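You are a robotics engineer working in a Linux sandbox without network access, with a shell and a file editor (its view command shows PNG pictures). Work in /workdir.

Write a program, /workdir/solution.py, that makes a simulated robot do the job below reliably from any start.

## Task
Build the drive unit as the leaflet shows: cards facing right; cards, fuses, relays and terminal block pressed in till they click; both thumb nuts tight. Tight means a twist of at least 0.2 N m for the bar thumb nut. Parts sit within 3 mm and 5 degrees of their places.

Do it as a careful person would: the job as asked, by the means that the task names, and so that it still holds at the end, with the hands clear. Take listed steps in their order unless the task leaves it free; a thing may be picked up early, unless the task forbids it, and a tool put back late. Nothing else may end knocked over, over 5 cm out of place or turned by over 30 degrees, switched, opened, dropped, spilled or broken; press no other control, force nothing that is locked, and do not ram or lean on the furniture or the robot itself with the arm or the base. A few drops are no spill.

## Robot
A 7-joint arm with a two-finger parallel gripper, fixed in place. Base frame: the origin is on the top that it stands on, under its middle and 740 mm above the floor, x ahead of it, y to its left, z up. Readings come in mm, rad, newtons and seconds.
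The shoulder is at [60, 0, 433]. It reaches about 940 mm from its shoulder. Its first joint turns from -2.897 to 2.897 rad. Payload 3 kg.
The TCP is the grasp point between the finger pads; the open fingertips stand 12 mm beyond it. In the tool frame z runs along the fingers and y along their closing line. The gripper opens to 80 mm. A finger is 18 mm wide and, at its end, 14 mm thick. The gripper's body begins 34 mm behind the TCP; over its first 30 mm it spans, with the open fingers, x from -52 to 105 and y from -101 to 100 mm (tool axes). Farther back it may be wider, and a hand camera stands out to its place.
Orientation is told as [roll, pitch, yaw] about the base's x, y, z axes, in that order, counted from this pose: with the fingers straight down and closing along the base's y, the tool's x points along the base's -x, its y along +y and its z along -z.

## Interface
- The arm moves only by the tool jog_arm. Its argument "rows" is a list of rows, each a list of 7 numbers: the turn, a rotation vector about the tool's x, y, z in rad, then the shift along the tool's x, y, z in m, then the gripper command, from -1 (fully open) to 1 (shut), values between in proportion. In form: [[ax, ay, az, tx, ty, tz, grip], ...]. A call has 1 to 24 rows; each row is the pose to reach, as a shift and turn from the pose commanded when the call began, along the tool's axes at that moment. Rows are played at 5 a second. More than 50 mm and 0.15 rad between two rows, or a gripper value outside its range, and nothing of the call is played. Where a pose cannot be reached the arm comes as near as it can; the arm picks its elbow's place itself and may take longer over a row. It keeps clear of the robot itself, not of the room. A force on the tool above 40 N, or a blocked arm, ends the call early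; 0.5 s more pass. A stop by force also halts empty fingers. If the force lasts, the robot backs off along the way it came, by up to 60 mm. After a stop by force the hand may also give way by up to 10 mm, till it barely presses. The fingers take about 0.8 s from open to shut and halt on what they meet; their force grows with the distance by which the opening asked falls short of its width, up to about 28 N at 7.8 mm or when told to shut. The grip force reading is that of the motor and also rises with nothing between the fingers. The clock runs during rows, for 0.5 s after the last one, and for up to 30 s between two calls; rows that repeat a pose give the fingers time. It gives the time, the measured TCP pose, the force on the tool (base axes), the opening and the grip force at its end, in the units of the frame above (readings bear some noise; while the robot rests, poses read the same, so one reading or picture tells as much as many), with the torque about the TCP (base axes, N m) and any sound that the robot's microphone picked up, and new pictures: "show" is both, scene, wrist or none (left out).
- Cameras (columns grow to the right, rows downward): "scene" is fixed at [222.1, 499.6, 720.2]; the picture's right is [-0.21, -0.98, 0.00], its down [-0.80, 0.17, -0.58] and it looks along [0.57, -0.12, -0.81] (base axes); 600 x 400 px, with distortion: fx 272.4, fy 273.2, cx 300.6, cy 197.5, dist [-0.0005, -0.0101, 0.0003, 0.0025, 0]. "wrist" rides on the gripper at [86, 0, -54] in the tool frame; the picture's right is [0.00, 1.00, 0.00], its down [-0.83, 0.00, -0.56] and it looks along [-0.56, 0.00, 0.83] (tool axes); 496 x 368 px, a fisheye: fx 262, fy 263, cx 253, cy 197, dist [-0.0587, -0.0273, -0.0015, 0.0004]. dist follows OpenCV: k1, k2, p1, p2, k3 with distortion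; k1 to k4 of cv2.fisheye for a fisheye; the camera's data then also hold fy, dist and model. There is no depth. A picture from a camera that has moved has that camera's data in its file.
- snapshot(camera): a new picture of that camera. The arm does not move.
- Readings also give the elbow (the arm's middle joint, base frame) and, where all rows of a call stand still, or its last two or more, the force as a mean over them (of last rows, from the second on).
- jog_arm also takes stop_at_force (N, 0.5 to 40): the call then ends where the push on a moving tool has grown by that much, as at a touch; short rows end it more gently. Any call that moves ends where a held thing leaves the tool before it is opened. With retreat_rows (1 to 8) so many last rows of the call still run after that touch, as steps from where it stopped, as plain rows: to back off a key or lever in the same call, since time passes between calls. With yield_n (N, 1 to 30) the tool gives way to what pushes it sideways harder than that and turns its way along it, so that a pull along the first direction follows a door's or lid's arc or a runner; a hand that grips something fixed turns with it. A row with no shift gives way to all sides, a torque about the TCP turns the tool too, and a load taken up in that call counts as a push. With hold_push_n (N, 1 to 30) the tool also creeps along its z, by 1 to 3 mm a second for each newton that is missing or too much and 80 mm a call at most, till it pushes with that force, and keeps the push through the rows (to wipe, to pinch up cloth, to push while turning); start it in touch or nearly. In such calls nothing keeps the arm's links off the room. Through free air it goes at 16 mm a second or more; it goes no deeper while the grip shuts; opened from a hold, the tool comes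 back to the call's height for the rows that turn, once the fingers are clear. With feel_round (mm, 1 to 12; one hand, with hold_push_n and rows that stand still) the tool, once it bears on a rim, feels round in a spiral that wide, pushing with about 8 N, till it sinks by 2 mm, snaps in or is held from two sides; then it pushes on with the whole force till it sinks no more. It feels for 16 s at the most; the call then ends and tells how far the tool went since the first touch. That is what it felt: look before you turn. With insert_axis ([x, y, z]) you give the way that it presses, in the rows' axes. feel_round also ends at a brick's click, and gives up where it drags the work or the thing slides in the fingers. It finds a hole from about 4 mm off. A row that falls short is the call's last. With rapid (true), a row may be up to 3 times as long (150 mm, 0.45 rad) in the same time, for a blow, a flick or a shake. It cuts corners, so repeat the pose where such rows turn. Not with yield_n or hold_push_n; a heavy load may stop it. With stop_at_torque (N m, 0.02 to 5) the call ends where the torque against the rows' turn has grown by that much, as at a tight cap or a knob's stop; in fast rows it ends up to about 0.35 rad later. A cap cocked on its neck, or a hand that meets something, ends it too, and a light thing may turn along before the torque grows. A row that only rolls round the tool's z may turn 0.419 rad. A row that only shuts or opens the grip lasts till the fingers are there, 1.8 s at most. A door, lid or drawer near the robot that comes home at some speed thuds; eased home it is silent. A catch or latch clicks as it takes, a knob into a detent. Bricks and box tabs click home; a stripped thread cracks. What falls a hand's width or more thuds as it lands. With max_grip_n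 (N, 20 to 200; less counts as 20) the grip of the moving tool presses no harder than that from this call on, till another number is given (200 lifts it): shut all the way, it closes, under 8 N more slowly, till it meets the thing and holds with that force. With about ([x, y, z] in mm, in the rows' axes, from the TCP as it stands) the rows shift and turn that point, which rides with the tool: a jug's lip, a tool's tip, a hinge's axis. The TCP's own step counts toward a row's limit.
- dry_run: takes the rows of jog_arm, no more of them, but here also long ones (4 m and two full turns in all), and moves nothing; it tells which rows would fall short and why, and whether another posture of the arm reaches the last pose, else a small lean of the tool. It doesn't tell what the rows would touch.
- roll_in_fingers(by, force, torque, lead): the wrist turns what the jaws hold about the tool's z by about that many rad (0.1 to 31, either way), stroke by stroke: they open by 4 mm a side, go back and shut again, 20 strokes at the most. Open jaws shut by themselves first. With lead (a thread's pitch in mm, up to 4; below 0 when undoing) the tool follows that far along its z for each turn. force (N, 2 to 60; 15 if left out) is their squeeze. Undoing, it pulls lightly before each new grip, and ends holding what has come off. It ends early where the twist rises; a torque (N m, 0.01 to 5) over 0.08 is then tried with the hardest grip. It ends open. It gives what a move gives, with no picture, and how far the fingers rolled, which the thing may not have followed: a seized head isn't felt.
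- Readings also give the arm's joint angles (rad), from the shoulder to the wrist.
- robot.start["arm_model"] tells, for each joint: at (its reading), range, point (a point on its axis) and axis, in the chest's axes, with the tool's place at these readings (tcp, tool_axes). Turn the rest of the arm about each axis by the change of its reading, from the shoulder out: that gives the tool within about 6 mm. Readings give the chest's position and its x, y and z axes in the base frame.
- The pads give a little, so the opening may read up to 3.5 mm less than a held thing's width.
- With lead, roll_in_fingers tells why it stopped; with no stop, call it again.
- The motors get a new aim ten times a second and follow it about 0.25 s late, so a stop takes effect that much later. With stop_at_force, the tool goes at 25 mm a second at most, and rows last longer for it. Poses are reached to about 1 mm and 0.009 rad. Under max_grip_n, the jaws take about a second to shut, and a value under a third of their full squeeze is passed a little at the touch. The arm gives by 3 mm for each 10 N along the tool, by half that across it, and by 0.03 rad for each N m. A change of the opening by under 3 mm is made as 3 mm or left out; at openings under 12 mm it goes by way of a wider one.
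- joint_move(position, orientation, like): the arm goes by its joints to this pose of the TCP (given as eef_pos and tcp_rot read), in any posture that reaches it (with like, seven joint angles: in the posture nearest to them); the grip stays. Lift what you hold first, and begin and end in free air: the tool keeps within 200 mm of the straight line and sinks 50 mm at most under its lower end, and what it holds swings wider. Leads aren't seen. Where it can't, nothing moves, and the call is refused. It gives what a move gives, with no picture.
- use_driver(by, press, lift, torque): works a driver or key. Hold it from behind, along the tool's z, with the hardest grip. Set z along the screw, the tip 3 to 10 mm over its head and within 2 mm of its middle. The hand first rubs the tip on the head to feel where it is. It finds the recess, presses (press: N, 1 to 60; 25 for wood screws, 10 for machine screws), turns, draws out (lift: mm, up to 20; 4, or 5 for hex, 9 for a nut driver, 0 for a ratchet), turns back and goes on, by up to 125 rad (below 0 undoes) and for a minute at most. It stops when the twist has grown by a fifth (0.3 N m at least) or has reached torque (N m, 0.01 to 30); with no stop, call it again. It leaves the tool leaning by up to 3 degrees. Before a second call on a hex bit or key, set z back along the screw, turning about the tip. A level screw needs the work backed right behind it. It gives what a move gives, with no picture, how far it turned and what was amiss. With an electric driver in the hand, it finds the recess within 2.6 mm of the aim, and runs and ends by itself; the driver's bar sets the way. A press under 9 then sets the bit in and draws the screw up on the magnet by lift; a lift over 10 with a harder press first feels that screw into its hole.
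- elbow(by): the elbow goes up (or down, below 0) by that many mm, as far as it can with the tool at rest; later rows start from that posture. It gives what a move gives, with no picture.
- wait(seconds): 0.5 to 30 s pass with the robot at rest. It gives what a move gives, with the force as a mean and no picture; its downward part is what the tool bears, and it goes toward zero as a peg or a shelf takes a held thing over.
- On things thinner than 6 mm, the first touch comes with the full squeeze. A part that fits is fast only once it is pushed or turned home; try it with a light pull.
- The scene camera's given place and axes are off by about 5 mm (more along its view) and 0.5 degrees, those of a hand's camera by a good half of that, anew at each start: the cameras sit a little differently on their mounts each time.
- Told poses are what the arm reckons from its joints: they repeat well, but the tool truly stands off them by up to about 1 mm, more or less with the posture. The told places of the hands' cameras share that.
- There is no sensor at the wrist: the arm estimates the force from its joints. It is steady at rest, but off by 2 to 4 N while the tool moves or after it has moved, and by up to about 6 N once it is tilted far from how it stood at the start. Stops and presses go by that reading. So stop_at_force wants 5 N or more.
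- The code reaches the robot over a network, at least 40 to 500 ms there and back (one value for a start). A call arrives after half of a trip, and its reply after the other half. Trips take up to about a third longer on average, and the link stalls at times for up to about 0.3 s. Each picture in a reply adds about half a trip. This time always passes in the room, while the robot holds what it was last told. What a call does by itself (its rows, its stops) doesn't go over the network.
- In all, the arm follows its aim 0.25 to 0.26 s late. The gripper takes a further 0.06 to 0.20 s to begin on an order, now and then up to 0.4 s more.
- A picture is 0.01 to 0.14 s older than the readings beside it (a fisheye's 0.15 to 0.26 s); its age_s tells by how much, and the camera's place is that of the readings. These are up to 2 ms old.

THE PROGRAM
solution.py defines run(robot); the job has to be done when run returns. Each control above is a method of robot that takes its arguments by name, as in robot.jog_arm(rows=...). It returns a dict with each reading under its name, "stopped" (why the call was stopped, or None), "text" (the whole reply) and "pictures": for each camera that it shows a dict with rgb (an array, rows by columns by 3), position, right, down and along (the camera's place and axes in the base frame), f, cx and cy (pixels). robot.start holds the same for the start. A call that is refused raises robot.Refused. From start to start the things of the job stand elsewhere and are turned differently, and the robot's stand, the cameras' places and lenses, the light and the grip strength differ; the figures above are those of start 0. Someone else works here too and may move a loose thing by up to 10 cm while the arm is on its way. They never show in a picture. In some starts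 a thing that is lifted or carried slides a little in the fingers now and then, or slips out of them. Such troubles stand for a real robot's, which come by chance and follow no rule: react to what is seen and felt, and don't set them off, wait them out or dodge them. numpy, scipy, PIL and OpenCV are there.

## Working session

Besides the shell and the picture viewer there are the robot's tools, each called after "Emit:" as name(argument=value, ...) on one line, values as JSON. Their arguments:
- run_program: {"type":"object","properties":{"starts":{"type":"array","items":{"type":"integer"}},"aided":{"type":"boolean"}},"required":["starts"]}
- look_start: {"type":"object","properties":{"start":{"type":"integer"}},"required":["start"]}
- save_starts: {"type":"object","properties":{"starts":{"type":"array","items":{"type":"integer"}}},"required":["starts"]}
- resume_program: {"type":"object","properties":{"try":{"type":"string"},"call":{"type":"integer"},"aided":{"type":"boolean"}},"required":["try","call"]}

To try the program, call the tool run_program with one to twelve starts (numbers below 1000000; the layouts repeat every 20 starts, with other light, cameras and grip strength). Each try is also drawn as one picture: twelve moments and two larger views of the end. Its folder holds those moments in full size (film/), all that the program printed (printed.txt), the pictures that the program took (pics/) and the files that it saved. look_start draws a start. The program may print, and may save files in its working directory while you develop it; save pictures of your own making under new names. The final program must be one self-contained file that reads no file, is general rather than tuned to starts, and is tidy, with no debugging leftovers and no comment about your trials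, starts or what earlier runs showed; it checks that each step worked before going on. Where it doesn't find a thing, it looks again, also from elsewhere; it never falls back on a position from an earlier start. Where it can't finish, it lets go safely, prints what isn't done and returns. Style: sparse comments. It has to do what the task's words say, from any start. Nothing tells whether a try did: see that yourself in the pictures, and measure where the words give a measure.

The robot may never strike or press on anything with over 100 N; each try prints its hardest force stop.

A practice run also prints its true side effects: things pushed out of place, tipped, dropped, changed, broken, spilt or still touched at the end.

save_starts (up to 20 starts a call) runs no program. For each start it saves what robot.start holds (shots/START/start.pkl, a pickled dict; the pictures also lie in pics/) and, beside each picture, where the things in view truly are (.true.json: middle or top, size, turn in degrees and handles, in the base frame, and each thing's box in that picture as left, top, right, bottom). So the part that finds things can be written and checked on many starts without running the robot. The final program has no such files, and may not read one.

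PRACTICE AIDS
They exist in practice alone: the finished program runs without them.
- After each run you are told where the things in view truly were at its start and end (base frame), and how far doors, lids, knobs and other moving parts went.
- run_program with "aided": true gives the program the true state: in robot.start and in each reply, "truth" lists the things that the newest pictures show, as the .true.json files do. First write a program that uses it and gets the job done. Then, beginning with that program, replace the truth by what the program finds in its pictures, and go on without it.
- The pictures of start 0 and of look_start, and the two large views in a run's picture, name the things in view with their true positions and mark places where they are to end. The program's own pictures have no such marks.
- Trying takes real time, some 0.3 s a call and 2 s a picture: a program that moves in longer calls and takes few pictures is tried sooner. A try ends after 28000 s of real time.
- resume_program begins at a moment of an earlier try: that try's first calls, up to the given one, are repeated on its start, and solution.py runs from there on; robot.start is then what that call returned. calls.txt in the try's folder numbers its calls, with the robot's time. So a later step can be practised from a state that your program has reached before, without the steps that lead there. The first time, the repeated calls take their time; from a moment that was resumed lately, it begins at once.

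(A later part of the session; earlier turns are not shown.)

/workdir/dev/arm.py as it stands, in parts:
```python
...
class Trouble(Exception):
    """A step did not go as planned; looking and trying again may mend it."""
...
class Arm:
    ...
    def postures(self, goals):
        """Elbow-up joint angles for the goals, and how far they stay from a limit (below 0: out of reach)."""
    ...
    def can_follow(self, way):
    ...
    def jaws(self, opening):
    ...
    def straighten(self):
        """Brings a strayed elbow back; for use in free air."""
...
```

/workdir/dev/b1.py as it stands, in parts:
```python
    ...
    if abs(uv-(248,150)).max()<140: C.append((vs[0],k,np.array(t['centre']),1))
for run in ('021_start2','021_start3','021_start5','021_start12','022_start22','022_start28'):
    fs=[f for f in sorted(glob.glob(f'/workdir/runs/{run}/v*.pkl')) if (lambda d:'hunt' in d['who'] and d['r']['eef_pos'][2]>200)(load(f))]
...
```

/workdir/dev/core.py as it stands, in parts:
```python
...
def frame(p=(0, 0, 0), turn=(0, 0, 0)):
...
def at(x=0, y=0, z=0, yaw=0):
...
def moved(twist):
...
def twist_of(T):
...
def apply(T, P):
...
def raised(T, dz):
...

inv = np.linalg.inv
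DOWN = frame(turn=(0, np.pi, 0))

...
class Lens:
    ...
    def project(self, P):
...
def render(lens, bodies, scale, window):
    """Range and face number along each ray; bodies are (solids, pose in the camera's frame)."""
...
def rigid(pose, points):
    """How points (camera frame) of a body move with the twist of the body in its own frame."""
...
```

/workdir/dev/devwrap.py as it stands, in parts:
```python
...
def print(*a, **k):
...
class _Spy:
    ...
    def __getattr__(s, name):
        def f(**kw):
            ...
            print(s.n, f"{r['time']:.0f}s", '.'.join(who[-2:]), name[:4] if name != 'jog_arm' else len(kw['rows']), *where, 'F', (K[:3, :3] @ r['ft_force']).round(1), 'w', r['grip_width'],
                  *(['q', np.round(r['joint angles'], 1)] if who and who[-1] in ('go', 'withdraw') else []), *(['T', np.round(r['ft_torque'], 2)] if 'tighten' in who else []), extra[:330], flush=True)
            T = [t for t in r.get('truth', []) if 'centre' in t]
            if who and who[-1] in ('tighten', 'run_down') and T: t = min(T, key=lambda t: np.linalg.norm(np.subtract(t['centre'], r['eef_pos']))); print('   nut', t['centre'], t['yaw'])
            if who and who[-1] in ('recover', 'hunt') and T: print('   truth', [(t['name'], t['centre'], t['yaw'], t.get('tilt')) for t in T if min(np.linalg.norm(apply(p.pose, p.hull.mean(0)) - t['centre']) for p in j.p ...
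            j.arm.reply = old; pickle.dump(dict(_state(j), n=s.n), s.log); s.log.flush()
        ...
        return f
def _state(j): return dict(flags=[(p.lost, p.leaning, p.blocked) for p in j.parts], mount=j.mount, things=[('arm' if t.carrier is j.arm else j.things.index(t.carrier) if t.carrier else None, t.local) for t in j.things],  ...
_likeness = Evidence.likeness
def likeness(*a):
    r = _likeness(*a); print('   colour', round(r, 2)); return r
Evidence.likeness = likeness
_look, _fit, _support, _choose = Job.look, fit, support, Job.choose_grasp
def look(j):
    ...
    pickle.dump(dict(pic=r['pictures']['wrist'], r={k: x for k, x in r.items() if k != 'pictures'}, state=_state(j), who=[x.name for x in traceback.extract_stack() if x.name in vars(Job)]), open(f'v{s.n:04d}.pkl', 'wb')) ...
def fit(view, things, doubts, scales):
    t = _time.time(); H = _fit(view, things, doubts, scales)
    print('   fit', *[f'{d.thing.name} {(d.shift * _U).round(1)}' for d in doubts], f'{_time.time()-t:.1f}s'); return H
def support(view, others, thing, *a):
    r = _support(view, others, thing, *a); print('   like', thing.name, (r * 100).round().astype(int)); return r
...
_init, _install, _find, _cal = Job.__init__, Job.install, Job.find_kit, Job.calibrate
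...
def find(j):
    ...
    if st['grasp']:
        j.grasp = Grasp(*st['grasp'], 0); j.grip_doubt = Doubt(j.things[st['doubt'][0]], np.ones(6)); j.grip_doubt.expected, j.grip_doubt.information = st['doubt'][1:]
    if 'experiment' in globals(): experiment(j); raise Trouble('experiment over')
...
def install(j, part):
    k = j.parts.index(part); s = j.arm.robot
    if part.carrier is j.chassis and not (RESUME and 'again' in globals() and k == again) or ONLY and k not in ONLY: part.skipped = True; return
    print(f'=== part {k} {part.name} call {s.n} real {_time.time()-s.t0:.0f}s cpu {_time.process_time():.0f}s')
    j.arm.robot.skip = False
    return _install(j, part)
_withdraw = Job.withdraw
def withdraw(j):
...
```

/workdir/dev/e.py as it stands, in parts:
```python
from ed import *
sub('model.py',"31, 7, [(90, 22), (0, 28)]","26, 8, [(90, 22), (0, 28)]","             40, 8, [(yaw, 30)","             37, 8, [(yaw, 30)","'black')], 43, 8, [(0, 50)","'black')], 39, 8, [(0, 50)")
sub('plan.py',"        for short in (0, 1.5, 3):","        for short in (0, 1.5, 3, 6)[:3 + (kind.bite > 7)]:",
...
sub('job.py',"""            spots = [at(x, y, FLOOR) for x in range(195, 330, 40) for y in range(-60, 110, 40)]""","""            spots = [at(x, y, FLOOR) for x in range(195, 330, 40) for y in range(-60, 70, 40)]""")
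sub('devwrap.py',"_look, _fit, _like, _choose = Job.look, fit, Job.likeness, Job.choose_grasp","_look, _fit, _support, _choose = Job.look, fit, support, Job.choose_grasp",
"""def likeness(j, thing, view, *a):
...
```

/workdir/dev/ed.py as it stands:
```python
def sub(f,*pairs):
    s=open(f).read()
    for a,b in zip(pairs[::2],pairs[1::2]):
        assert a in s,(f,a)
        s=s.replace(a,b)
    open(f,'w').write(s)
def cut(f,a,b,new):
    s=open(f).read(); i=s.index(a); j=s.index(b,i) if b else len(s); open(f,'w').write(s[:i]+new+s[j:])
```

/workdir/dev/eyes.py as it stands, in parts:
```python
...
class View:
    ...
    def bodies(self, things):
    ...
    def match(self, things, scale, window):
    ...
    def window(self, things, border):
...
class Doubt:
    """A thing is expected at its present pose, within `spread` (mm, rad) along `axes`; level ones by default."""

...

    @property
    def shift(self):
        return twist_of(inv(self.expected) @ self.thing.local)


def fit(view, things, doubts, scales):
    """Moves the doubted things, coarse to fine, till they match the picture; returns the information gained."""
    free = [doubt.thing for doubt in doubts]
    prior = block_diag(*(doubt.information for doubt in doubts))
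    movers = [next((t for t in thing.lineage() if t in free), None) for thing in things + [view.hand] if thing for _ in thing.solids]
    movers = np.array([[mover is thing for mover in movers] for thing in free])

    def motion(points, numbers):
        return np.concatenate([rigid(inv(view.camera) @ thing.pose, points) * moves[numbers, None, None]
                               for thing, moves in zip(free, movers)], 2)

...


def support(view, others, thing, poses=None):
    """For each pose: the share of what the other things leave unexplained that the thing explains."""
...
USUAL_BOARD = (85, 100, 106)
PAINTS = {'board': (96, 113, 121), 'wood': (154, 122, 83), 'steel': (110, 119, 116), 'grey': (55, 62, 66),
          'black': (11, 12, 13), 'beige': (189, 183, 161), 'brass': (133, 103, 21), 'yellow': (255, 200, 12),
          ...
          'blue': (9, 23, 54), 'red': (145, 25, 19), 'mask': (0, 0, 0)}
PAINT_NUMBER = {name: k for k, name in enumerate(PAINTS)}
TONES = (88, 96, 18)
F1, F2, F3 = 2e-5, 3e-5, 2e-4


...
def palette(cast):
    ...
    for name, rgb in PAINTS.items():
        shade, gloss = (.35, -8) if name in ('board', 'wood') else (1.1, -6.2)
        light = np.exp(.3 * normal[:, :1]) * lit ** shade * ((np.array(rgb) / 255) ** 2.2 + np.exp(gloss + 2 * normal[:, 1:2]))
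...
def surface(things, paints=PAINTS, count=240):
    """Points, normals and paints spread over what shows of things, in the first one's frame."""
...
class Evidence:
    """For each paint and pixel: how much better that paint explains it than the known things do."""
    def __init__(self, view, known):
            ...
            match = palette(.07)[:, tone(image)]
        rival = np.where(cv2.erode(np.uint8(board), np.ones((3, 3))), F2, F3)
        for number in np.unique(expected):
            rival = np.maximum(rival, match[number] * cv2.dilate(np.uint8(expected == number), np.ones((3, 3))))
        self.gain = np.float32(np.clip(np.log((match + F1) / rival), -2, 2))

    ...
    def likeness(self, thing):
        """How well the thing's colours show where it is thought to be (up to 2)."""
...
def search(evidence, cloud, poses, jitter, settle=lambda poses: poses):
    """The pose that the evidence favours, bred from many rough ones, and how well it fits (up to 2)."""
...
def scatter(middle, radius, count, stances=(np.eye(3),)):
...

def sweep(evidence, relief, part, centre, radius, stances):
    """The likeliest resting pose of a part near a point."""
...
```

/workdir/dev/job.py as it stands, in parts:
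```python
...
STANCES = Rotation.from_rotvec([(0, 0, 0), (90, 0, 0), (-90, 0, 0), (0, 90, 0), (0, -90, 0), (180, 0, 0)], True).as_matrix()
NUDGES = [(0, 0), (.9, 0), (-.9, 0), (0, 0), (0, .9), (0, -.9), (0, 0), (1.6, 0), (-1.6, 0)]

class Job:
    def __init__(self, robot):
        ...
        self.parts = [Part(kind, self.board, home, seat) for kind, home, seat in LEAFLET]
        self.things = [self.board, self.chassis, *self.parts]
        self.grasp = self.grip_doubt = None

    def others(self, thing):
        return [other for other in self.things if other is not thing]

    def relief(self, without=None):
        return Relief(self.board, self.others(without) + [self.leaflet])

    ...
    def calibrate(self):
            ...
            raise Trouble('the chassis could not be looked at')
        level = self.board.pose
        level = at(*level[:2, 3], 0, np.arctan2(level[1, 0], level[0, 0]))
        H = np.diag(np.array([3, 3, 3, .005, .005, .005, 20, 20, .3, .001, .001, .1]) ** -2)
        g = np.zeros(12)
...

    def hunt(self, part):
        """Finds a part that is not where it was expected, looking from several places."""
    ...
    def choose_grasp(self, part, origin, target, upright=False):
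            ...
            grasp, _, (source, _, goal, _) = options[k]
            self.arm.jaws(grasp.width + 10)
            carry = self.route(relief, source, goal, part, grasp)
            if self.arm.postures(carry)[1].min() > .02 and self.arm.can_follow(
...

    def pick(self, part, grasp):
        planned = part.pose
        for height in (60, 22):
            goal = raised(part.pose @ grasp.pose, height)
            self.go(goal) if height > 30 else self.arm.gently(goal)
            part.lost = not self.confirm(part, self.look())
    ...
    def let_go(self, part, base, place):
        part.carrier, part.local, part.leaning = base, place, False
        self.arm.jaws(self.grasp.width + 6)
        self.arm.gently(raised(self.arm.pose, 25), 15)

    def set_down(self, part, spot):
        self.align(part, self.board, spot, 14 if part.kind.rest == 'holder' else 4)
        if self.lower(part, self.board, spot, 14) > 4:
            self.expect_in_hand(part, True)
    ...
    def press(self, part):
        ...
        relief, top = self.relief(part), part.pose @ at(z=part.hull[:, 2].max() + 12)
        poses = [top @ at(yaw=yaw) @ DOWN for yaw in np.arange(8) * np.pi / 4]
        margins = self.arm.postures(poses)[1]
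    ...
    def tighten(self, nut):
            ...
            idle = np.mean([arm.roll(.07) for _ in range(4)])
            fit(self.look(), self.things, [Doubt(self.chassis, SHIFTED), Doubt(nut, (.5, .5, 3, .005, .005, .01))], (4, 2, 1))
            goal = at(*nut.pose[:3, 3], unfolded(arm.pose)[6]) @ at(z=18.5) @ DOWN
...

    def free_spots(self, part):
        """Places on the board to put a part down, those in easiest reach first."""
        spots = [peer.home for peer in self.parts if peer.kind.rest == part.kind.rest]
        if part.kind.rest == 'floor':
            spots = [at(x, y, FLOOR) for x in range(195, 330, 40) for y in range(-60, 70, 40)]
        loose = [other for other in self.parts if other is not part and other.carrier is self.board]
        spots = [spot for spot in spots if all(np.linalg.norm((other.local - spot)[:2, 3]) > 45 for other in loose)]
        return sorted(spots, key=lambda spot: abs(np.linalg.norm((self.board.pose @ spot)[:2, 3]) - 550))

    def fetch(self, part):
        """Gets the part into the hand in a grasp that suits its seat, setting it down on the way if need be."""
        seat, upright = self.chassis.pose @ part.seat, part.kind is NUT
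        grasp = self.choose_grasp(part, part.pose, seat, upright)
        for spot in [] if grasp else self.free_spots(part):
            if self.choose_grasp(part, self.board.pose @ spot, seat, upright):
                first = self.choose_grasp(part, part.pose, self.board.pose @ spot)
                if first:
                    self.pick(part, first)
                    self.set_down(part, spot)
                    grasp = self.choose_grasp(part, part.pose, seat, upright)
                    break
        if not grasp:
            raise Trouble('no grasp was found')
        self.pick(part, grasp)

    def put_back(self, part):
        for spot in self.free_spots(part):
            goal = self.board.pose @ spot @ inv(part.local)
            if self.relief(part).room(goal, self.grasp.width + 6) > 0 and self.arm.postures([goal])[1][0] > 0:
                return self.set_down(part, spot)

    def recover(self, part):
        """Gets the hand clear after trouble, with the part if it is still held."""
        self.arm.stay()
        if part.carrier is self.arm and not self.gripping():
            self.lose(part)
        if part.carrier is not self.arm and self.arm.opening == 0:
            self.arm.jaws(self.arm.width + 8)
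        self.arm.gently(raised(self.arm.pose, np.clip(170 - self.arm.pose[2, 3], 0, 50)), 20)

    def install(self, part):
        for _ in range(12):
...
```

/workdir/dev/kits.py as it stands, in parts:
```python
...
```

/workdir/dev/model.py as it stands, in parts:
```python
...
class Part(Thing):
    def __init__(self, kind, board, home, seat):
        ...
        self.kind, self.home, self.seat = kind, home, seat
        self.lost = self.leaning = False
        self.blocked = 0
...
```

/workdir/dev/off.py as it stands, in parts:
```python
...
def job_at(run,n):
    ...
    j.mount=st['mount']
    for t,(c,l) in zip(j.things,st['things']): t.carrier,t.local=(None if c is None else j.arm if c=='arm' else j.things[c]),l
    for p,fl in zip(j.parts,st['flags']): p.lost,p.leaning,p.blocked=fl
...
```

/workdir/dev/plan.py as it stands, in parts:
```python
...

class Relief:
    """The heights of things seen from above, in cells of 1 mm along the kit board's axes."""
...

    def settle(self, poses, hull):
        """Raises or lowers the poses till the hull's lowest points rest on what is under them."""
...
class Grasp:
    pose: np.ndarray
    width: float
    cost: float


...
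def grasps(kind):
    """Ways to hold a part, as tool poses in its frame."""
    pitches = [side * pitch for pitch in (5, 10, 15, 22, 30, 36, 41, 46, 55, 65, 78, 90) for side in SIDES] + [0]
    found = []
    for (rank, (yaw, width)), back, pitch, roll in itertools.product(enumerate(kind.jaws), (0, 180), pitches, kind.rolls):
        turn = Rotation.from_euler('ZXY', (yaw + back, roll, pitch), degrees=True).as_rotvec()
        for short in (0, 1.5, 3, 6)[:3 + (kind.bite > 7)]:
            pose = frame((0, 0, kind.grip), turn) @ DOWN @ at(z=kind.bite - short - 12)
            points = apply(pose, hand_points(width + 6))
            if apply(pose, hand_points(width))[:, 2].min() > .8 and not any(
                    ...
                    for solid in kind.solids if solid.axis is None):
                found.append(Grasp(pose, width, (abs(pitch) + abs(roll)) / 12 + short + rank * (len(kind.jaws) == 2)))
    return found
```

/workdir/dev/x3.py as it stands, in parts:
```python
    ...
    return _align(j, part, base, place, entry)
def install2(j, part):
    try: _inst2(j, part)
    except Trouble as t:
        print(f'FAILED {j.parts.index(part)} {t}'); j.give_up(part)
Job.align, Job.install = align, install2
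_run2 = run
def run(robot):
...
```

View /workdir/pics/q8.png

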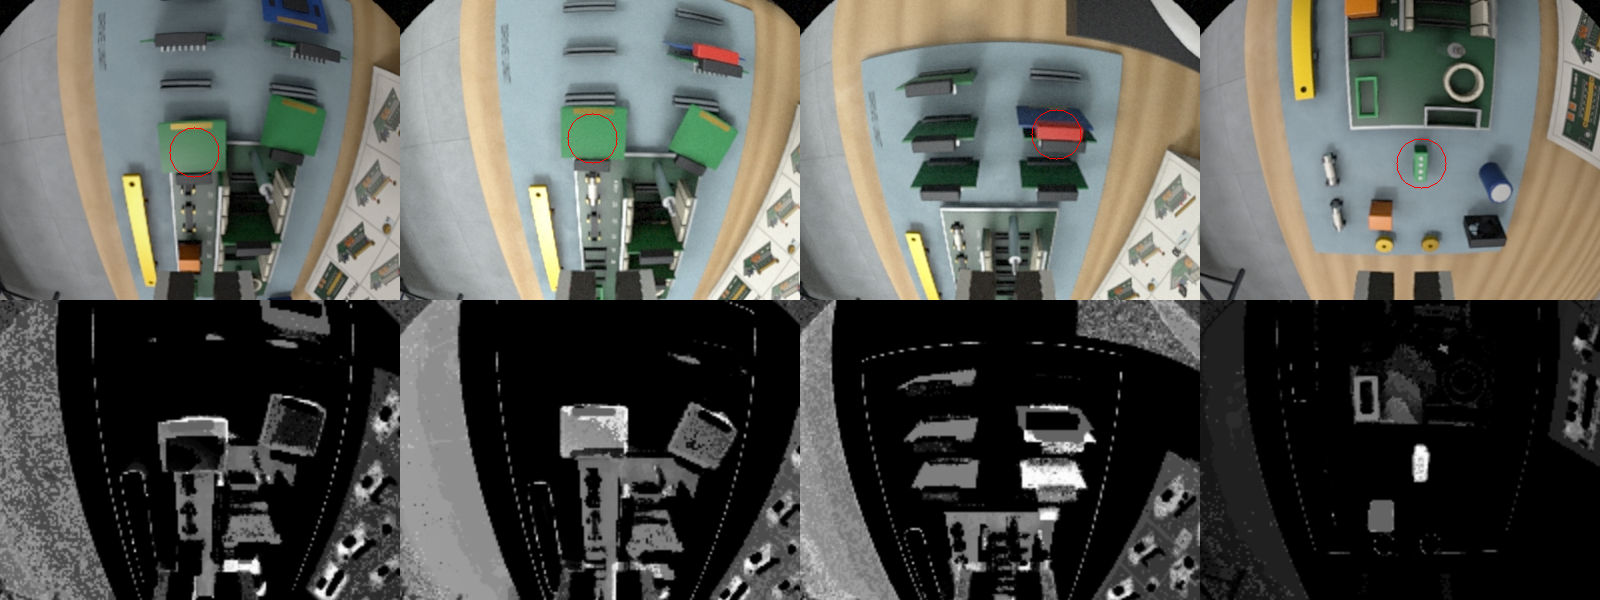

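```bash
cd /workdir/dev && export OMP_NUM_THREADS=1 OPENBLAS_NUM_THREADS=1 && cat > b6.py <<'E'
from lib import *
C=pickle.load(open('cases1.pkl','rb')); out={}
for i,(f,k,true,dr) in enumerate(C):
    v,T=rec(f); P=apply(inv(v.camera),true)
    if np.linalg.norm(P)>300 or k<2 or (not dr and k>6): continue
    dep,lab,rays=render(v.lens,v.bodies(T),4,np.array([0,0,124,92])); med=np.median(cv2.resize(v.rgb,(248,184))[(lab//8==1)&(rays[2]>.6)],0)
    if k in(2,3,4): P=apply(inv(v.camera),true+(0,0,12))
    u,w=v.lens.project(P).round().astype(int); out.setdefault(T[2+k].name,[]).append(tuple((np.median(v.rgb[w-3:w+4,u-3:u+4].reshape(-1,3),0)*USUAL_BOARD/med).round().astype(int).tolist()))
for n,x in out.items(): print(n,x[:12])
E
python3 b6.py
```

```text
relay [(199, 127, 85), (192, 126, 87), (158, 132, 97), (154, 130, 97), (193, 131, 94), (175, 88, 12), (155, 130, 98), (174, 93, 29), (160, 91, 27), (182, 93, 24), (217, 162, 135)]
terminal block [(79, 123, 92), (75, 119, 87), (76, 123, 89)]
capacitor [(16, 29, 68), (149, 150, 151), (99, 104, 123)]
fan [(2, 2, 2), (4, 5, 5), (5, 5, 5)]
processor card [(18, 18, 19), (70, 29, 34)]
axis card [(35, 95, 50), (70, 116, 81), (185, 188, 194), (9, 13, 12), (57, 57, 61), (52, 102, 66), (40, 93, 54)]
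clamp bar [(209, 204, 83), (150, 154, 109), (197, 195, 88), (153, 152, 89)]
thumb nut [(146, 145, 139), (141, 140, 117), (181, 180, 173)]
```

```bash
cd /workdir/dev && export OMP_NUM_THREADS=1 OPENBLAS_NUM_THREADS=1 && python3 - <<'E'
from ed import *
cut('eyes.py',"PAINTS = {'board'","PAINT_NUMBER =","""PAINTS = {'board': (96, 113, 121), 'wood': (154, 122, 83), 'steel': (135, 142, 140), 'grey': (62, 70, 75),
          'black': (13, 14, 15), 'beige': (200, 194, 170), 'brass': (155, 120, 24), 'yellow': (255, 200, 12),
          'orange': (175, 84, 14), 'deck': (18, 47, 27), 'green': (24, 105, 47), 'card': (26, 85, 42),
          'blue': (14, 32, 78), 'red': (175, 30, 23), 'mask': (0, 0, 0)}
""")
sub('eyes.py',"else (1.1, -6.2)","else (1.6, -5.8)")
E
time python3 b2.py; echo "F1,F2,F3=3e-5,2e-5,1e-4" > v1.py; python3 b2.py v1.py
```

```text
fuse 13 / 13 q [1.44 1.63 1.74] bad []
relay 17 / 17 q [0.55 1.05 1.36] bad []
terminal block 8 / 8 q [0.62 0.96 1.12] bad []
capacitor 8 / 8 q [1.55 1.68 1.73] bad []
fan 9 / 9 q [1.59 1.75 9.  ] bad []
processor card 2 / 2 q [0.81 0.88 0.96] bad []
axis card 13 / 25 q [0.5  0.81 1.14] bad [(46, 0, 0.48, -304, 220), (47, 0, 1.14, -203, -61), (48, 0, 1.12, -203, -62), (58, 0, 0.81, -178, 58), (59, 0, 1.25, -270, 42), (60, 0, 1.22, -270, 41), (61, 0, 1.24, -270, 42), (62, 0, 1.24, -270, 42), (79, 0, 0.24, -155, 173), (82, 0, 0.75, -424, 173), (83, 0, 0.58, -406, 116), (86, 0, 0.7, -238, 174)]
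clamp bar 5 / 8 q [0.81 0.87 0.89] bad [(44, 1, 0.71, -136, -89), (52, 0, 1.73, -78, -128), (72, 0, 1.96, -91, -125)]
thumb nut 13 / 18 q [0.57 0.98 9.  ] bad [(12, 1, 0.71, 270, -53), (23, 1, 1.52, 262, -49), (24, 1, 1.31, 263, -56), (35, 1, 1.19, 314, -45), (100, 0, 1.71, 269, 25)]
0.6744135706513016
fuse 13 / 13 q [1.44 1.63 1.74] bad []
relay 17 / 17 q [0.55 1.05 1.36] bad []
terminal block 8 / 8 q [0.62 0.96 1.12] bad []
capacitor 8 / 8 q [1.55 1.68 1.73] bad []
fan 9 / 9 q [1.59 1.75 9.  ] bad []
processor card 2 / 2 q [0.81 0.88 0.96] bad []
axis card 13 / 25 q [0.5  0.81 1.14] bad [(46, 0, 0.48, -304, 220), (47, 0, 1.14, -203, -61), (48, 0, 1.12, -203, -62), (58, 0, 0.81, -178, 58), (59, 0, 1.25, -270, 42), (60, 0, 1.22, -270, 41), (61, 0, 1.24, -270, 42), (62, 0, 1.24, -270, 42), (79, 0, 0.24, -155, 173), (82, 0, 0.75, -424, 173), (83, 0, 0.58, -406, 116), (86, 0, 0.7, -238, 174)]
clamp bar 5 / 8 q [0.81 0.87 0.89] bad [(44, 1, 0.71, -136, -89), (52, 0, 1.73, -78, -128), (72, 0, 1.96, -91, -125)]
thumb nut 13 / 18 q [0.57 0.98 9.  ] bad [(12, 1, 0.71, 270, -53), (23, 1, 1.52, 262, -49), (24, 1, 1.31, 263, -56), (35, 1, 1.19, 314, -45), (100, 0, 1.71, 269, 25)]
0.6680254362247608
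real	0m49.410s
user	1m24.194s
sys	0m9.953s
```

```bash
cd /workdir/dev && export OMP_NUM_THREADS=1 OPENBLAS_NUM_THREADS=1 && python3 - <<'E'
from ed import *
# --- evidence constants
sub('eyes.py',"\nF1, F2, F3 = 2e-5, 3e-5, 2e-4","","np.ones((3, 3))), F2, F3)","np.ones((3, 3))), 3e-5, 2e-4)","(match + F1)","(match + 2e-5)")
# --- fit over several views
cut('eyes.py',"def fit(","def support(",'''def fit(views, things, doubts, scales):
    """Moves the doubted things, coarse to fine, till they match the pictures; returns the information gained."""
    free = [doubt.thing for doubt in doubts]
    prior = block_diag(*(doubt.information for doubt in doubts))
    movers = [next((t for t in thing.lineage() if t in free), None) for thing in things + [views[0].hand] for _ in thing.solids]
    movers = np.array([[mover is thing for mover in movers] for thing in free])

    def equations(view, scale):
        def motion(points, numbers):
            return np.concatenate([rigid(inv(view.camera) @ thing.pose, points) * moves[numbers, None, None]
                                   for thing, moves in zip(free, movers)], 2)

        return view.match(things, scale, view.window(free, 10 * scale)).equations(motion)

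    for scale in scales:
        for _ in range(7):
            H, g = map(sum, zip(*(equations(view, scale) for view in views)))
            step = np.linalg.solve(H + prior, g - prior @ np.concatenate([doubt.shift for doubt in doubts]))
            before = [thing.pose for thing in free]
            for thing, pose, twist in zip(free, before, step.reshape(-1, 6)):
                thing.pose = pose @ moved(twist)
            if max(thing.distance(pose) for thing, pose in zip(free, before)) < .12 * scale ** 1.5:
                break
    return H


''')
cut('eyes.py',"def sweep(",None,'''def sweep(evidence, relief, part, centre, radius, stances, passed=()):
    """The likeliest resting pose of a part near a point, but not at the points already passed over."""
    def settle(poses):
        for point in passed:
            poses = poses[np.linalg.norm((poses @ np.r_[part.middle, 1])[:, :2] - point[:2], axis=1) > 25]
        return relief.settle(poses, part.hull)

    poses = scatter(centre, radius, 3000 + int(1.3 * radius ** 2), stances)
    poses[:, :3, 3] -= poses[:, :3, :3] @ part.middle
    return search(evidence, surface([part]), poses, (6, 6, 0, 0, 0, .4), settle)
''')
sub('core.py',"inv = np.linalg.inv\n",'''def levelled(T):
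    return at(*T[:2, 3], 0, np.arctan2(T[1, 0], T[0, 0]))


inv = np.linalg.inv
''')
cut('model.py',"    @property\n    def spread",None,'''    @property
    def centre(self):
        return apply(self.pose, self.middle)

    @property
    def spread(self):
        return LEANING if self.leaning else IN_HOLDER if self.kind.rest == 'holder' else ON_BOARD

    def twins(self, spins):
        """Poses that look the same as the present one; a round part is spun by these angles (degrees)."""
        axis = self.kind.round_about
        turns = [(0, 0, 0)] if axis is None else np.outer(np.radians(spins), np.eye(3)[axis])
        flips = (0,) if self.kind is AXIS else (0, np.pi)
        return [self.pose @ frame(self.middle, turn) @ frame(-self.middle) @ at(yaw=flip) for flip in flips for turn in turns]
''')
cut('plan.py',"        for short in (0, 1.5","            points = apply(pose, hand_points(width + 6))",'''        shorts = (0, 1.5, 3, 6)[:3 + (kind.bite > 7)]
        for short, aside in itertools.product(shorts, (0, 7) if abs(pitch) > 35 else (0,)):
            pose = frame((0, 0, kind.grip), turn) @ DOWN @ at(x=-aside * np.sign(pitch), z=kind.bite - short - 12)
''')
sub('plan.py',"found.append(Grasp(pose, width, (abs(pitch) + abs(roll)) / 12 + short + rank * (len(kind.jaws) == 2)))",
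 "found[Grasp(pose, width)] = (abs(pitch) + abs(roll)) / 12 + short + aside + rank * (len(kind.jaws) == 2)",
 "    found = []\n    for (rank","    found = {}\n    for (rank","    width: float\n    cost: float\n","    width: float\n",
 '"""Ways to hold a part, as tool poses in its frame."""','"""Ways to hold a part, as tool poses in its frame, and how awkward each is."""')
sub('plan.py',"    def settle(self, poses, hull):",'''    def opening(self, tool, width, play):
        """The width with as much of that play as there is room for."""
        return width + next((play for play in range(play, TIGHT, -1) if self.room(tool, width + play) > 0), TIGHT)

    def settle(self, poses, hull):''',"class Relief:","TIGHT = 4\n\n\nclass Relief:")

s=open('job.py').read()
s=s.replace("fit(view, ","fit([view], ").replace("fit(self.look(), ","fit([self.look()], ")
open('job.py','w').write(s)
sub('job.py',"        self.things = [self.board, self.chassis, *self.parts]\n        self.grasp = self.grip_doubt = None\n",'''        self.grasp = self.grip_doubt = None
        self.detour = False

    @property
    def things(self):
        return [self.board, self.chassis] + [part for part in self.parts if not part.lost]
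''',
'''        level = self.board.pose
        level = at(*level[:2, 3], 0, np.arctan2(level[1, 0], level[0, 0]))
''',"        level = levelled(self.board.pose)\n")
cut('job.py',"    def hunt(","    def pick(",'''    def look_at(self, point, height, side):
        """A view from above a point, with the hand turned to that side (rad) as nearly as the arm can."""
        relief, bearing = self.relief(), np.arctan2(point[1], point[0] - 60)
        shifts = sorted(itertools.product((0, .8, -.8, 1.6, -1.6), (0, 50, -60, -120), (0, 70, -70, 140, -140)),
                        key=lambda shift: np.linalg.norm(np.multiply(shift, (90, 1, 1))))
        poses = [at(*point[:2], height, bearing + side + turn) @ at(x, y) @ DOWN for turn, x, y in shifts]
        poses = [pose for pose, margin in zip(poses, self.arm.postures(poses)[1])
                 if margin > .15 and relief.room(pose, self.arm.width) > 0]
        for pose in poses[:12]:
            if self.arm.can_follow(self.route(relief, self.arm.pose, pose)):
                self.go(pose)
                view = self.look()
                fit([view], self.things, [Doubt(self.board, SHIFTED), Doubt(self.chassis, SHIFTED)], (2,))
                return view
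        raise Trouble('there is no place to look from')

    def hunt(self, part):
        """Finds a lost part: looks round from high up, and closely at whatever has its colours."""
        relief, last = self.relief(), part.centre
        evidence, passed = [], []

        def gather(point, height, side):
            view = self.look_at(point, height, side)
            evidence.append(Evidence(view, self.things).spots(np.linalg.norm(np.ptp(part.hull, axis=0))))

        for x, y, side in ((0, 0, 0), (0, 0, 1.5), (0, -90, -1.5), (130, 0, 0), (-130, 0, 0), (0, 70, 1.5)):
            with contextlib.suppress(Trouble):
                middle = last + self.board.pose[:3, :3] @ (x, y, 0)
                gather(middle, 230, side)
                rough, quality = sweep(evidence, relief, part, middle, 160, STANCES, passed)
                print('   hunt', quality, twist_of(inv(self.board.pose) @ rough))
                if quality > .2:
                    centre = apply(rough, part.middle)
                    gather(centre, 140, side - .7)
                    gather(centre, 140, side + .7)
                    if self.make_out(part, centre, evidence[-2:], relief):
                        return
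                    passed.append(centre)
        raise Trouble('it was not found')

    def make_out(self, part, centre, evidence, relief):
        """Settles how a sighted part lies; False if no pose matches the pictures."""
        before, views = part.pose, [e.view for e in evidence]
        home, seat = self.board.pose @ part.home, self.chassis.pose @ part.seat
        resting = [sweep(evidence, relief, part, centre, 20, [stance])[0] for stance in STANCES]
        propped, _ = search(evidence, surface([part]), np.repeat(resting, 5, 0), (8, 8, 8, .5, .5, .5))
        pushed = at(*(apply(propped, part.middle) - apply(home, part.middle))[:2]) @ home
        trials = []
        for start in (home, pushed, seat, propped, *resting):
            part.pose = start
            if np.linalg.norm((part.centre - centre)[:2]) < 40:
                gap = apply(part.local, part.hull)[:, 2].min()
                flat = start is not propped and part.kind.rest != 'holder' and min(abs(gap), abs(gap - FLOOR)) < 1
                part.leaning = not (flat or start is home or start is pushed)
                for scales in ((4, 2), (2, 1)):
                    fit(views, self.things + [part], [Doubt(part, part.spread)], scales)
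                part.pose = max(part.twins(range(360)), key=lambda pose: nearness(pose, before) - 10 * abs(pose[2, 1]))
                colour = np.mean([e.likeness(part) for e in evidence])
                trials.append((part.pose, part.leaning, colour, .02 * nearness(part.pose, before) - .03 * part.leaning))
        poses, leaning, colours, odds = zip(*trials or [(before, False, -2, 0)])
        outlines = np.mean([support(view, self.things, part, poses) for view in views], 0)
        best = np.argmax(outlines + .05 * np.array(colours) + odds)
        part.lost = outlines[best] < .15 or colours[best] < 0
        part.pose, part.leaning = before if part.lost else poses[best], leaning[best]
        if not part.lost and np.linalg.norm(part.centre - apply(seat, part.middle)) < 3:
            part.carrier, part.local = self.chassis, part.seat
        print('   hunted', outlines, np.array(colours), best, part.lost, twist_of(inv(self.board.pose) @ poses[best]))
        return not part.lost

    def take_stock(self, part):
        """Checks on the loose parts round this one; one of them may have been put in the hand's way."""
        for other in self.things[2:]:
            if other is not part and other.carrier is self.board and np.linalg.norm(other.centre - part.centre) < 170:
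                if not self.confirm(other, self.look_at(other.centre, 120, 0)):
                    self.lose(other)
                    self.hunt(other)

    # ------------------------------------------------------------ taking

    def usable(self, relief, pose, choices, play):
        """Those of the grasps that have room and reach at this pose of the part, with their costs added to."""
        fitting = {}
        for grasp, cost in choices.items():
            tool = pose @ grasp.pose
            if tool[2, 2] < -.5 and relief.room(tool, grasp.width + TIGHT) > 0:
                fitting[grasp] = cost + 6 / max(relief.room(tool, grasp.width + play), .5)
        if not fitting:
            return {}
        margins = self.arm.postures([raised(pose @ grasp.pose, z) for grasp in fitting for z in (0, 55)])[1]
        return {grasp: fitting[grasp] + 12 * max(.3 - margin, 0)
                for grasp, margin in zip(fitting, margins.reshape(-1, 2).min(1)) if margin > 0}

    def choose_grasp(self, part, relief, origin, target, choices):
        """The easiest of the grasps with which the part can be carried from the origin to the target, or None."""
        for grasp in sorted(choices, key=choices.get)[:20]:
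            source = origin @ grasp.pose
            carry = self.route(relief, source, target @ grasp.pose, part, grasp)
            if self.arm.postures(carry)[1].min() > .02 and self.arm.can_follow(
                    self.route(relief, self.arm.pose, source)[::2] + [source] + carry):
                return grasp
        return None

''')
sub('job.py',"        planned = part.pose\n","        planned = part.pose\n        opening = self.relief(part).opening(planned @ grasp.pose, grasp.width, 10)\n        self.arm.jaws(opening)\n",
"            self.arm.jaws(grasp.width + 10)\n            raise","            self.arm.jaws(opening)\n            raise",
"        part.carrier, part.local, part.leaning = base, place, False\n        self.arm.jaws(self.grasp.width + 6)",
"        self.arm.jaws(self.relief(part).opening(base.pose @ place @ inv(part.local), self.grasp.width, 6))\n        part.carrier, part.local, part.leaning = base, place, False")
cut('job.py',"    def free_spots(","    def recover(",'''    def free_spots(self, part):
        """Places on the board to stand a part, those in easiest reach first."""
        spots = [at(*peer.home[:3, 3], yaw) for peer in self.parts if peer.kind.rest == part.kind.rest for yaw in (0, np.pi)]
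        if part.kind.rest == 'floor':
            spots = [at(x, y, FLOOR, yaw) for x in range(195, 330, 40) for y in range(-60, 70, 40) for yaw in EIGHTHS]
        loose = [apply(other.local, other.middle) for other in self.things[2:] if other is not part and other.carrier is self.board]
        spots = [spot for spot in spots if all(np.linalg.norm((point - spot[:3, 3])[:2]) > 45 for point in loose)]
        return sorted(spots, key=lambda spot: abs(np.linalg.norm((self.board.pose @ spot)[:2, 3]) - 550))

    def fetch(self, part):
        """Gets the part into the hand in a grasp that suits its seat, or else stands it where it can be taken so."""
        relief, seat, every = self.relief(part), self.chassis.pose @ part.seat, grasps(part.kind)
        straight = {grasp: cost for grasp, cost in every.items() if grasp.pose[2, 2] < -.999}
        final = self.usable(relief, seat, straight if part.kind is NUT else every, 6)
        for origin in part.twins(FUSE.rolls) if part.kind is FUSE else [part.pose]:
            grasp = self.choose_grasp(part, relief, origin, seat, self.usable(relief, origin, final, 10))
            if grasp:
                part.pose, self.detour = origin, False
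                return self.pick(part, grasp)
        first = self.usable(relief, part.pose, every, 10)
        for spot in self.free_spots(part):
            place = self.board.pose @ spot
            choices = self.usable(relief, place, first, 6)
            if choices and self.usable(relief, place, final, 10):
                grasp = self.choose_grasp(part, relief, part.pose, place, choices)
                if grasp:
                    self.detour = True
                    self.pick(part, grasp)
                    return self.set_down(part, spot)
        part.lost = True
        raise Trouble('there is no way to take it')

    def put_back(self, part):
        relief, held = self.relief(part), {Grasp(inv(part.local), self.grasp.width): 0}
        for spot in self.free_spots(part):
            if self.usable(relief, self.board.pose @ spot, held, 6):
                return self.set_down(part, spot)
        raise Trouble('there is no place to put it down')

''')
sub('job.py',"for yaw in np.arange(8) * np.pi / 4]","for yaw in EIGHTHS]","NUDGES = [","EIGHTHS = np.arange(8) * np.pi / 4\nNUDGES = [")
sub('core.py',"def levelled(",'''def nearness(A, B):
    """3 for poses that are turned alike, -1 for those half a turn apart."""
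    return np.trace(A[:3, :3].T @ B[:3, :3])


def levelled(''')
E
grep -n "def recover" -A60 job.py | head -5
```

```text
428:    def recover(self, part):
429-        """Gets the hand clear after trouble, with the part if it is still held."""
430-        self.arm.stay()
431-        if part.carrier is self.arm and not self.gripping():
432-            self.lose(part)
```

```bash
cd /workdir/dev && export OMP_NUM_THREADS=1 OPENBLAS_NUM_THREADS=1 && python3 - <<'E'
from ed import *
cut('job.py',"    def install(",None,'''    def advance(self, part):
        """Takes a part on from wherever it is; True once it is fitted."""
        if part.carrier is self.arm and (self.detour or part.blocked in (3, 6, 9)):
            self.put_back(part)
        if part.lost or part.stuck:
            self.hunt(part)
        if part.carrier is self.board:
            self.fetch(part)
        if part.carrier is self.board:
            return False
        if part.carrier is self.arm:
            self.insert(part)
        elif part.kind is not NUT:
            self.press(part)
        if part.kind is NUT:
            self.tighten(part)
        return True

    def install(self, part):
        """Fits a part, mending what goes wrong on the way; False if it has to be left."""
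        patience, fitted = 10, False
        while patience > 0 and not fitted:
            patience -= 1
            try:
                fitted = self.advance(part)
            except Trouble as trouble:
                print(f'{part.name}: {trouble}')
                with contextlib.suppress(Trouble):
                    self.recover(part)
                    if part.carrier is self.board and not (part.lost or part.stuck):
                        self.take_stock(part)
                patience -= 4 * part.stuck
        for anyhow in (False, False, True):
            if part.carrier is self.arm:
                with contextlib.suppress(Trouble):
                    self.put_back(part, anyhow)
                with contextlib.suppress(Trouble):
                    self.recover(part)
        with contextlib.suppress(Trouble):
            self.withdraw()
        return fitted

    def withdraw(self):
        self.board.local, self.chassis.local = levelled(self.board.local), levelled(self.chassis.local)
        self.go(self.chassis.pose @ at(0, -20, 190) @ DOWN)
        self.arm.straighten()


def run(robot):
    job = Job(robot)
    left = list(job.parts)
    try:
        job.find_kit()
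        job.calibrate()
        *inside, bar, left_nut, right_nut = job.parts
        for stage in (inside, [bar], [left_nut, right_nut]):
            for part in stage * 2:
                if part in left and job.install(part):
                    left.remove(part)
            if any(part in left for part in stage):
                raise Trouble('a part could not be fitted')
        print('The drive unit is built.')
    except Trouble as trouble:
        print(f'Stopped, as {trouble}. Not fitted: {", ".join(part.name for part in left)}.')
''')
sub('job.py',"        part.lost = True\n        raise Trouble('there is no way to take it')","        part.stuck = True\n        raise Trouble('there is no way to take it')",
"        raise Trouble('it was not found')","        part.stuck = True\n        raise Trouble('it was not found')",
"        relief, last = self.relief(), part.centre\n","        self.lose(part)\n        relief, last = self.relief(), part.centre\n",
"        part.lost = True\n\n    def look_at","        part.lost, part.stuck = True, False\n\n    def look_at",
"                    self.lose(other)\n","",
"def set_down(self, part, spot):","def set_down(self, part, spot, anyhow=False):",
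"        if self.lower(part, self.board, spot, 14) > 4:","        if self.lower(part, self.board, spot, 14) > 4 and not anyhow:",
"def put_back(self, part):","def put_back(self, part, anyhow=False):",
"                return self.set_down(part, spot)\n        raise Trouble('there is no place","                return self.set_down(part, spot, anyhow)\n        raise Trouble('there is no place")
sub('model.py',"self.lost = self.leaning = False","self.lost = self.stuck = self.leaning = False")
# dev wrapper
sub('devwrap.py',"j.things","_all(j)","def _state(j):","def _all(j): return [j.board, j.chassis, *j.parts]\ndef _state(j):",
"Grasp(*st['grasp'], 0)","Grasp(*st['grasp'])",
"part.skipped = True; return","part.skipped = True; return True",
"def fit(view, things, doubts, scales):\n    t = _time.time(); H = _fit(view, things, doubts, scales)\n","def fit(view, things, doubts, scales):\n    t = _time.time(); H = _fit(view, things, doubts, scales)\n    if len(view) > 1: return H\n",
"    r = _likeness(*a); print('   colour', round(r, 2)); return r","    r = _likeness(*a)\n    if sys._getframe(1).f_code.co_name == 'confirm': print('   colour', round(r, 2))\n    return r",
"    return _install(j, part)\n","    r = _install(j, part)\n    if not r: print(f'FAILED {k}')\n    return r\n",
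"if who and who[-1] in ('recover', 'hunt') and T","if who and who[-1] in ('recover', 'look') and ('recover' in who or 'hunt' in who) and T",
"who[-1] in ('go', 'withdraw')","who[-1] in ('go', 'withdraw')")
sub('x3.py',"""def install2(j, part):
    try: _inst2(j, part)
    except Trouble as t:
        print(f'FAILED {j.parts.index(part)} {t}'); j.give_up(part)
""","""def install2(j, part):
    r = _inst2(j, part); k = j.parts.index(part)
    if not r and k not in _failed: _failed.add(k); return False
    return True
_failed = set()
""")
s=open('b2.py').read(); open('b2.py','w').write(s.replace('fit(v,O','fit([v],O'))
E
cat > q27.py <<'E'
"""grasp choice on all layouts, with perturbed beliefs"""
from off import *
import sys
rng=np.random.default_rng(0)
for run in ('022_start27','022_start22','022_start25','022_start32'):
    j=job_at(run,11); out=[]; t=time.time()
    j.board.local=levelled(j.board.local)
    def pick(p,g): out.append(f"{j.parts.index(p)}{'v' if j.detour else ''}:"+','.join(str(int(x)) for x in Rotation.from_matrix((g.pose @ inv(DOWN))[:3, :3]).as_euler('ZXY', degrees=True).round())+f"/{g.pose[2,3]:.0f}/{j.relief(p).opening(p.pose@g.pose,g.width,10)-g.width}"+('' if j.detour else f"/{j.relief(p).opening(j.chassis.pose@p.seat@g.pose,g.width,6)-g.width}"))
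    def down(p,spot): p.local=spot; out.append(str(twist_of(spot)[[0,1,5]].round(1)))
    j.pick=pick; j.set_down=down
    for p in j.parts:
        j.chassis.local=at(*rng.normal(size=2)*1.5,0,rng.normal()*.01)
        try:
            j.fetch(p)
            if j.detour: j.fetch(p)
        except Trouble as e: out.append(f'FAIL {p.name}')
        p.carrier,p.local=j.chassis,p.seat
    print(run,' '.join(out),round(time.time()-t))
E
python3 q27.py; for r in 22 25; do grep "   grasp (" ../runs/022_start$r/log.txt | sed 's/array//g;s/ //g;s/grasp//' | tr '\n' ' '; echo; done
```

```text
022_start27 0:0,8,0/17/10/6 1:0,8,-10/17/10/6 2:90,0,0/30/10/6 3:90,0,0/36/10/6 4:0,0,0/24/10/6 5:30,0,0/41/10/6 6:180,0,0/43/10/6 7:0,0,36/74/10/6 8:0,0,36/74/10/6 9:0,0,30/74/10/6 10:0,0,22/75/10/6 11:0,0,10/75/10/6 12:0,0,10/75/10/6 13:0,0,0/14/10/6 14v:-60,0,-15/18/10 [195.   60.    0.8] 14:-30,0,0/18/10/6 15v:-180,0,5/18/10 [195.  60.   0.] 15:180,0,0/18/10/6 9
022_start22 0:0,8,0/15/10/6 1:0,8,0/15/10/6 2:90,0,0/30/10/6 3:90,0,0/36/10/6 4:0,0,0/24/10/6 5:60,0,0/41/10/6 6:180,0,0/43/10/6 7:0,0,36/74/10/6 8:0,0,36/74/10/6 9:0,0,30/74/10/6 10:0,0,22/75/10/6 11:0,0,10/75/10/6 12:0,0,22/75/10/6 13:0,0,0/14/10/6 14v:-180,0,5/20/10 [195.  60.   0.] 14:180,0,0/18/10/6 15v:-180,0,5/18/10 [195.  60.   0.] 15:180,0,0/18/10/6 7
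022_start25 0:0,8,0/17/10/6 1:0,8,-10/17/10/6 2:90,0,0/30/10/6 3:90,0,0/36/10/6 4:0,0,0/24/10/6 5:60,0,0/41/10/6 6:180,0,0/43/10/6 7:0,0,30/74/10/6 8:0,0,30/74/10/6 9:0,0,5/75/10/6 10:0,0,15/75/10/6 11:0,0,10/75/10/6 12:0,0,10/75/10/6 13:0,0,0/14/10/6 14v:-60,0,-22/18/10 [195.   60.    0.8] 14:-60,0,0/18/10/6 15v:-120,0,5/18/10 [195.  60.   0.] 15:0,0,0/18/10/6 7
022_start32 0:0,8,0/17/10/6 1:0,8,-10/17/10/6 2:90,0,0/30/10/6 3:90,0,0/36/10/6 4:0,0,0/24/10/6 5:30,0,0/41/10/6 6:180,0,0/43/10/6 7:0,0,30/74/10/6 8:0,0,30/74/10/6 9:0,0,30/74/10/6 10:0,0,15/75/10/6 11:0,0,10/75/10/6 12:0,0,5/75/10/6 13:0,2,0/15/10/6 14v:0,0,-22/19/10 [195.   60.    2.4] 14:-120,0,0/18/10/6 15v:-60,0,-15/18/10 [195.   60.    0.8] 15:120,0,0/18/10/6 7
(([0.,8.,-0.]),([-0.,-1.7,16.9]),10) (([0.,8.,-0.]),([-0.,-1.5,15.4]),10) (([90.,0.,0.]),([-0.,-0.,30.]),22) (([90.,0.,0.]),([-0.,-0.,36.]),22) (([-0.,0.,0.]),([-0.,0.,24.]),14) (([60.,0.,0.]),([-0.,-0.,41.]),30) (([-0.,0.,5.]),([0.3,0.,43.]),50) (([-0.,0.,36.]),([3.2,0.,73.9]),40) (([-0.,0.,36.]),([3.2,0.,73.9]),40) (([-0.,0.,30.]),([2.7,0.,74.3]),40) (([-0.,0.,22.]),([2.1,0.,74.6]),40) (([-0.,0.,10.]),([1.,0.,74.9]),40) (([-0.,0.,22.]),([2.1,0.,74.6]),40) (([0.,2.,0.]),([-0.,-0.4,15.]),22) (([60.,0.,0.]),([-0.,-0.,18.5]),26) (([150.,0.,0.]),([0.,-0.,18.5]),26) (([30.,0.,-10.]),([-1.1,-0.7,18.4]),26) (([180.,0.,0.]),([0.,-0.,18.5]),26) (([-0.,0.,0.]),([-0.,0.,18.5]),26) (([-120.,0.,5.]),([-0.3,-0.6,18.5]),26) (([-0.,0.,0.]),([-0.,0.,18.5]),26) 
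(([0.,8.,-0.]),([-0.,-1.7,16.9]),10) (([-0.,8.,-10.]),([-2.1,-1.6,16.7]),10) (([90.,0.,0.]),([-0.,-0.,30.]),22) (([90.,0.,0.]),([-0.,-0.,36.]),22) (([-0.,0.,0.]),([-0.,0.,24.]),14) (([30.,0.,0.]),([-0.,-0.,41.]),30) (([-0.,0.,5.]),([0.3,0.,43.]),50) (([-0.,0.,30.]),([2.7,0.,74.3]),40) (([-0.,0.,30.]),([2.7,0.,74.3]),40) (([-0.,0.,5.]),([0.5,0.,75.]),40) (([-0.,0.,15.]),([1.4,0.,74.8]),40) (([-0.,0.,10.]),([1.,0.,74.9]),40) (([-0.,0.,10.]),([1.,0.,74.9]),40) (([-0.,0.,0.]),([-0.,0.,13.5]),22) (([-120.,0.,0.]),([0.,0.,18.5]),26) (([-30.,0.,0.]),([-0.,0.,18.5]),26) (([30.,0.,-10.]),([-1.4,-0.8,19.9]),26) (([-30.,0.,0.]),([-0.,0.,18.5]),26) (([-0.,0.,0.]),([-0.,0.,18.5]),26) (([90.,0.,22.]),([0.,2.8,18.]),26) (([-0.,0.,0.]),([-0.,0.,18.5]),26) 
```

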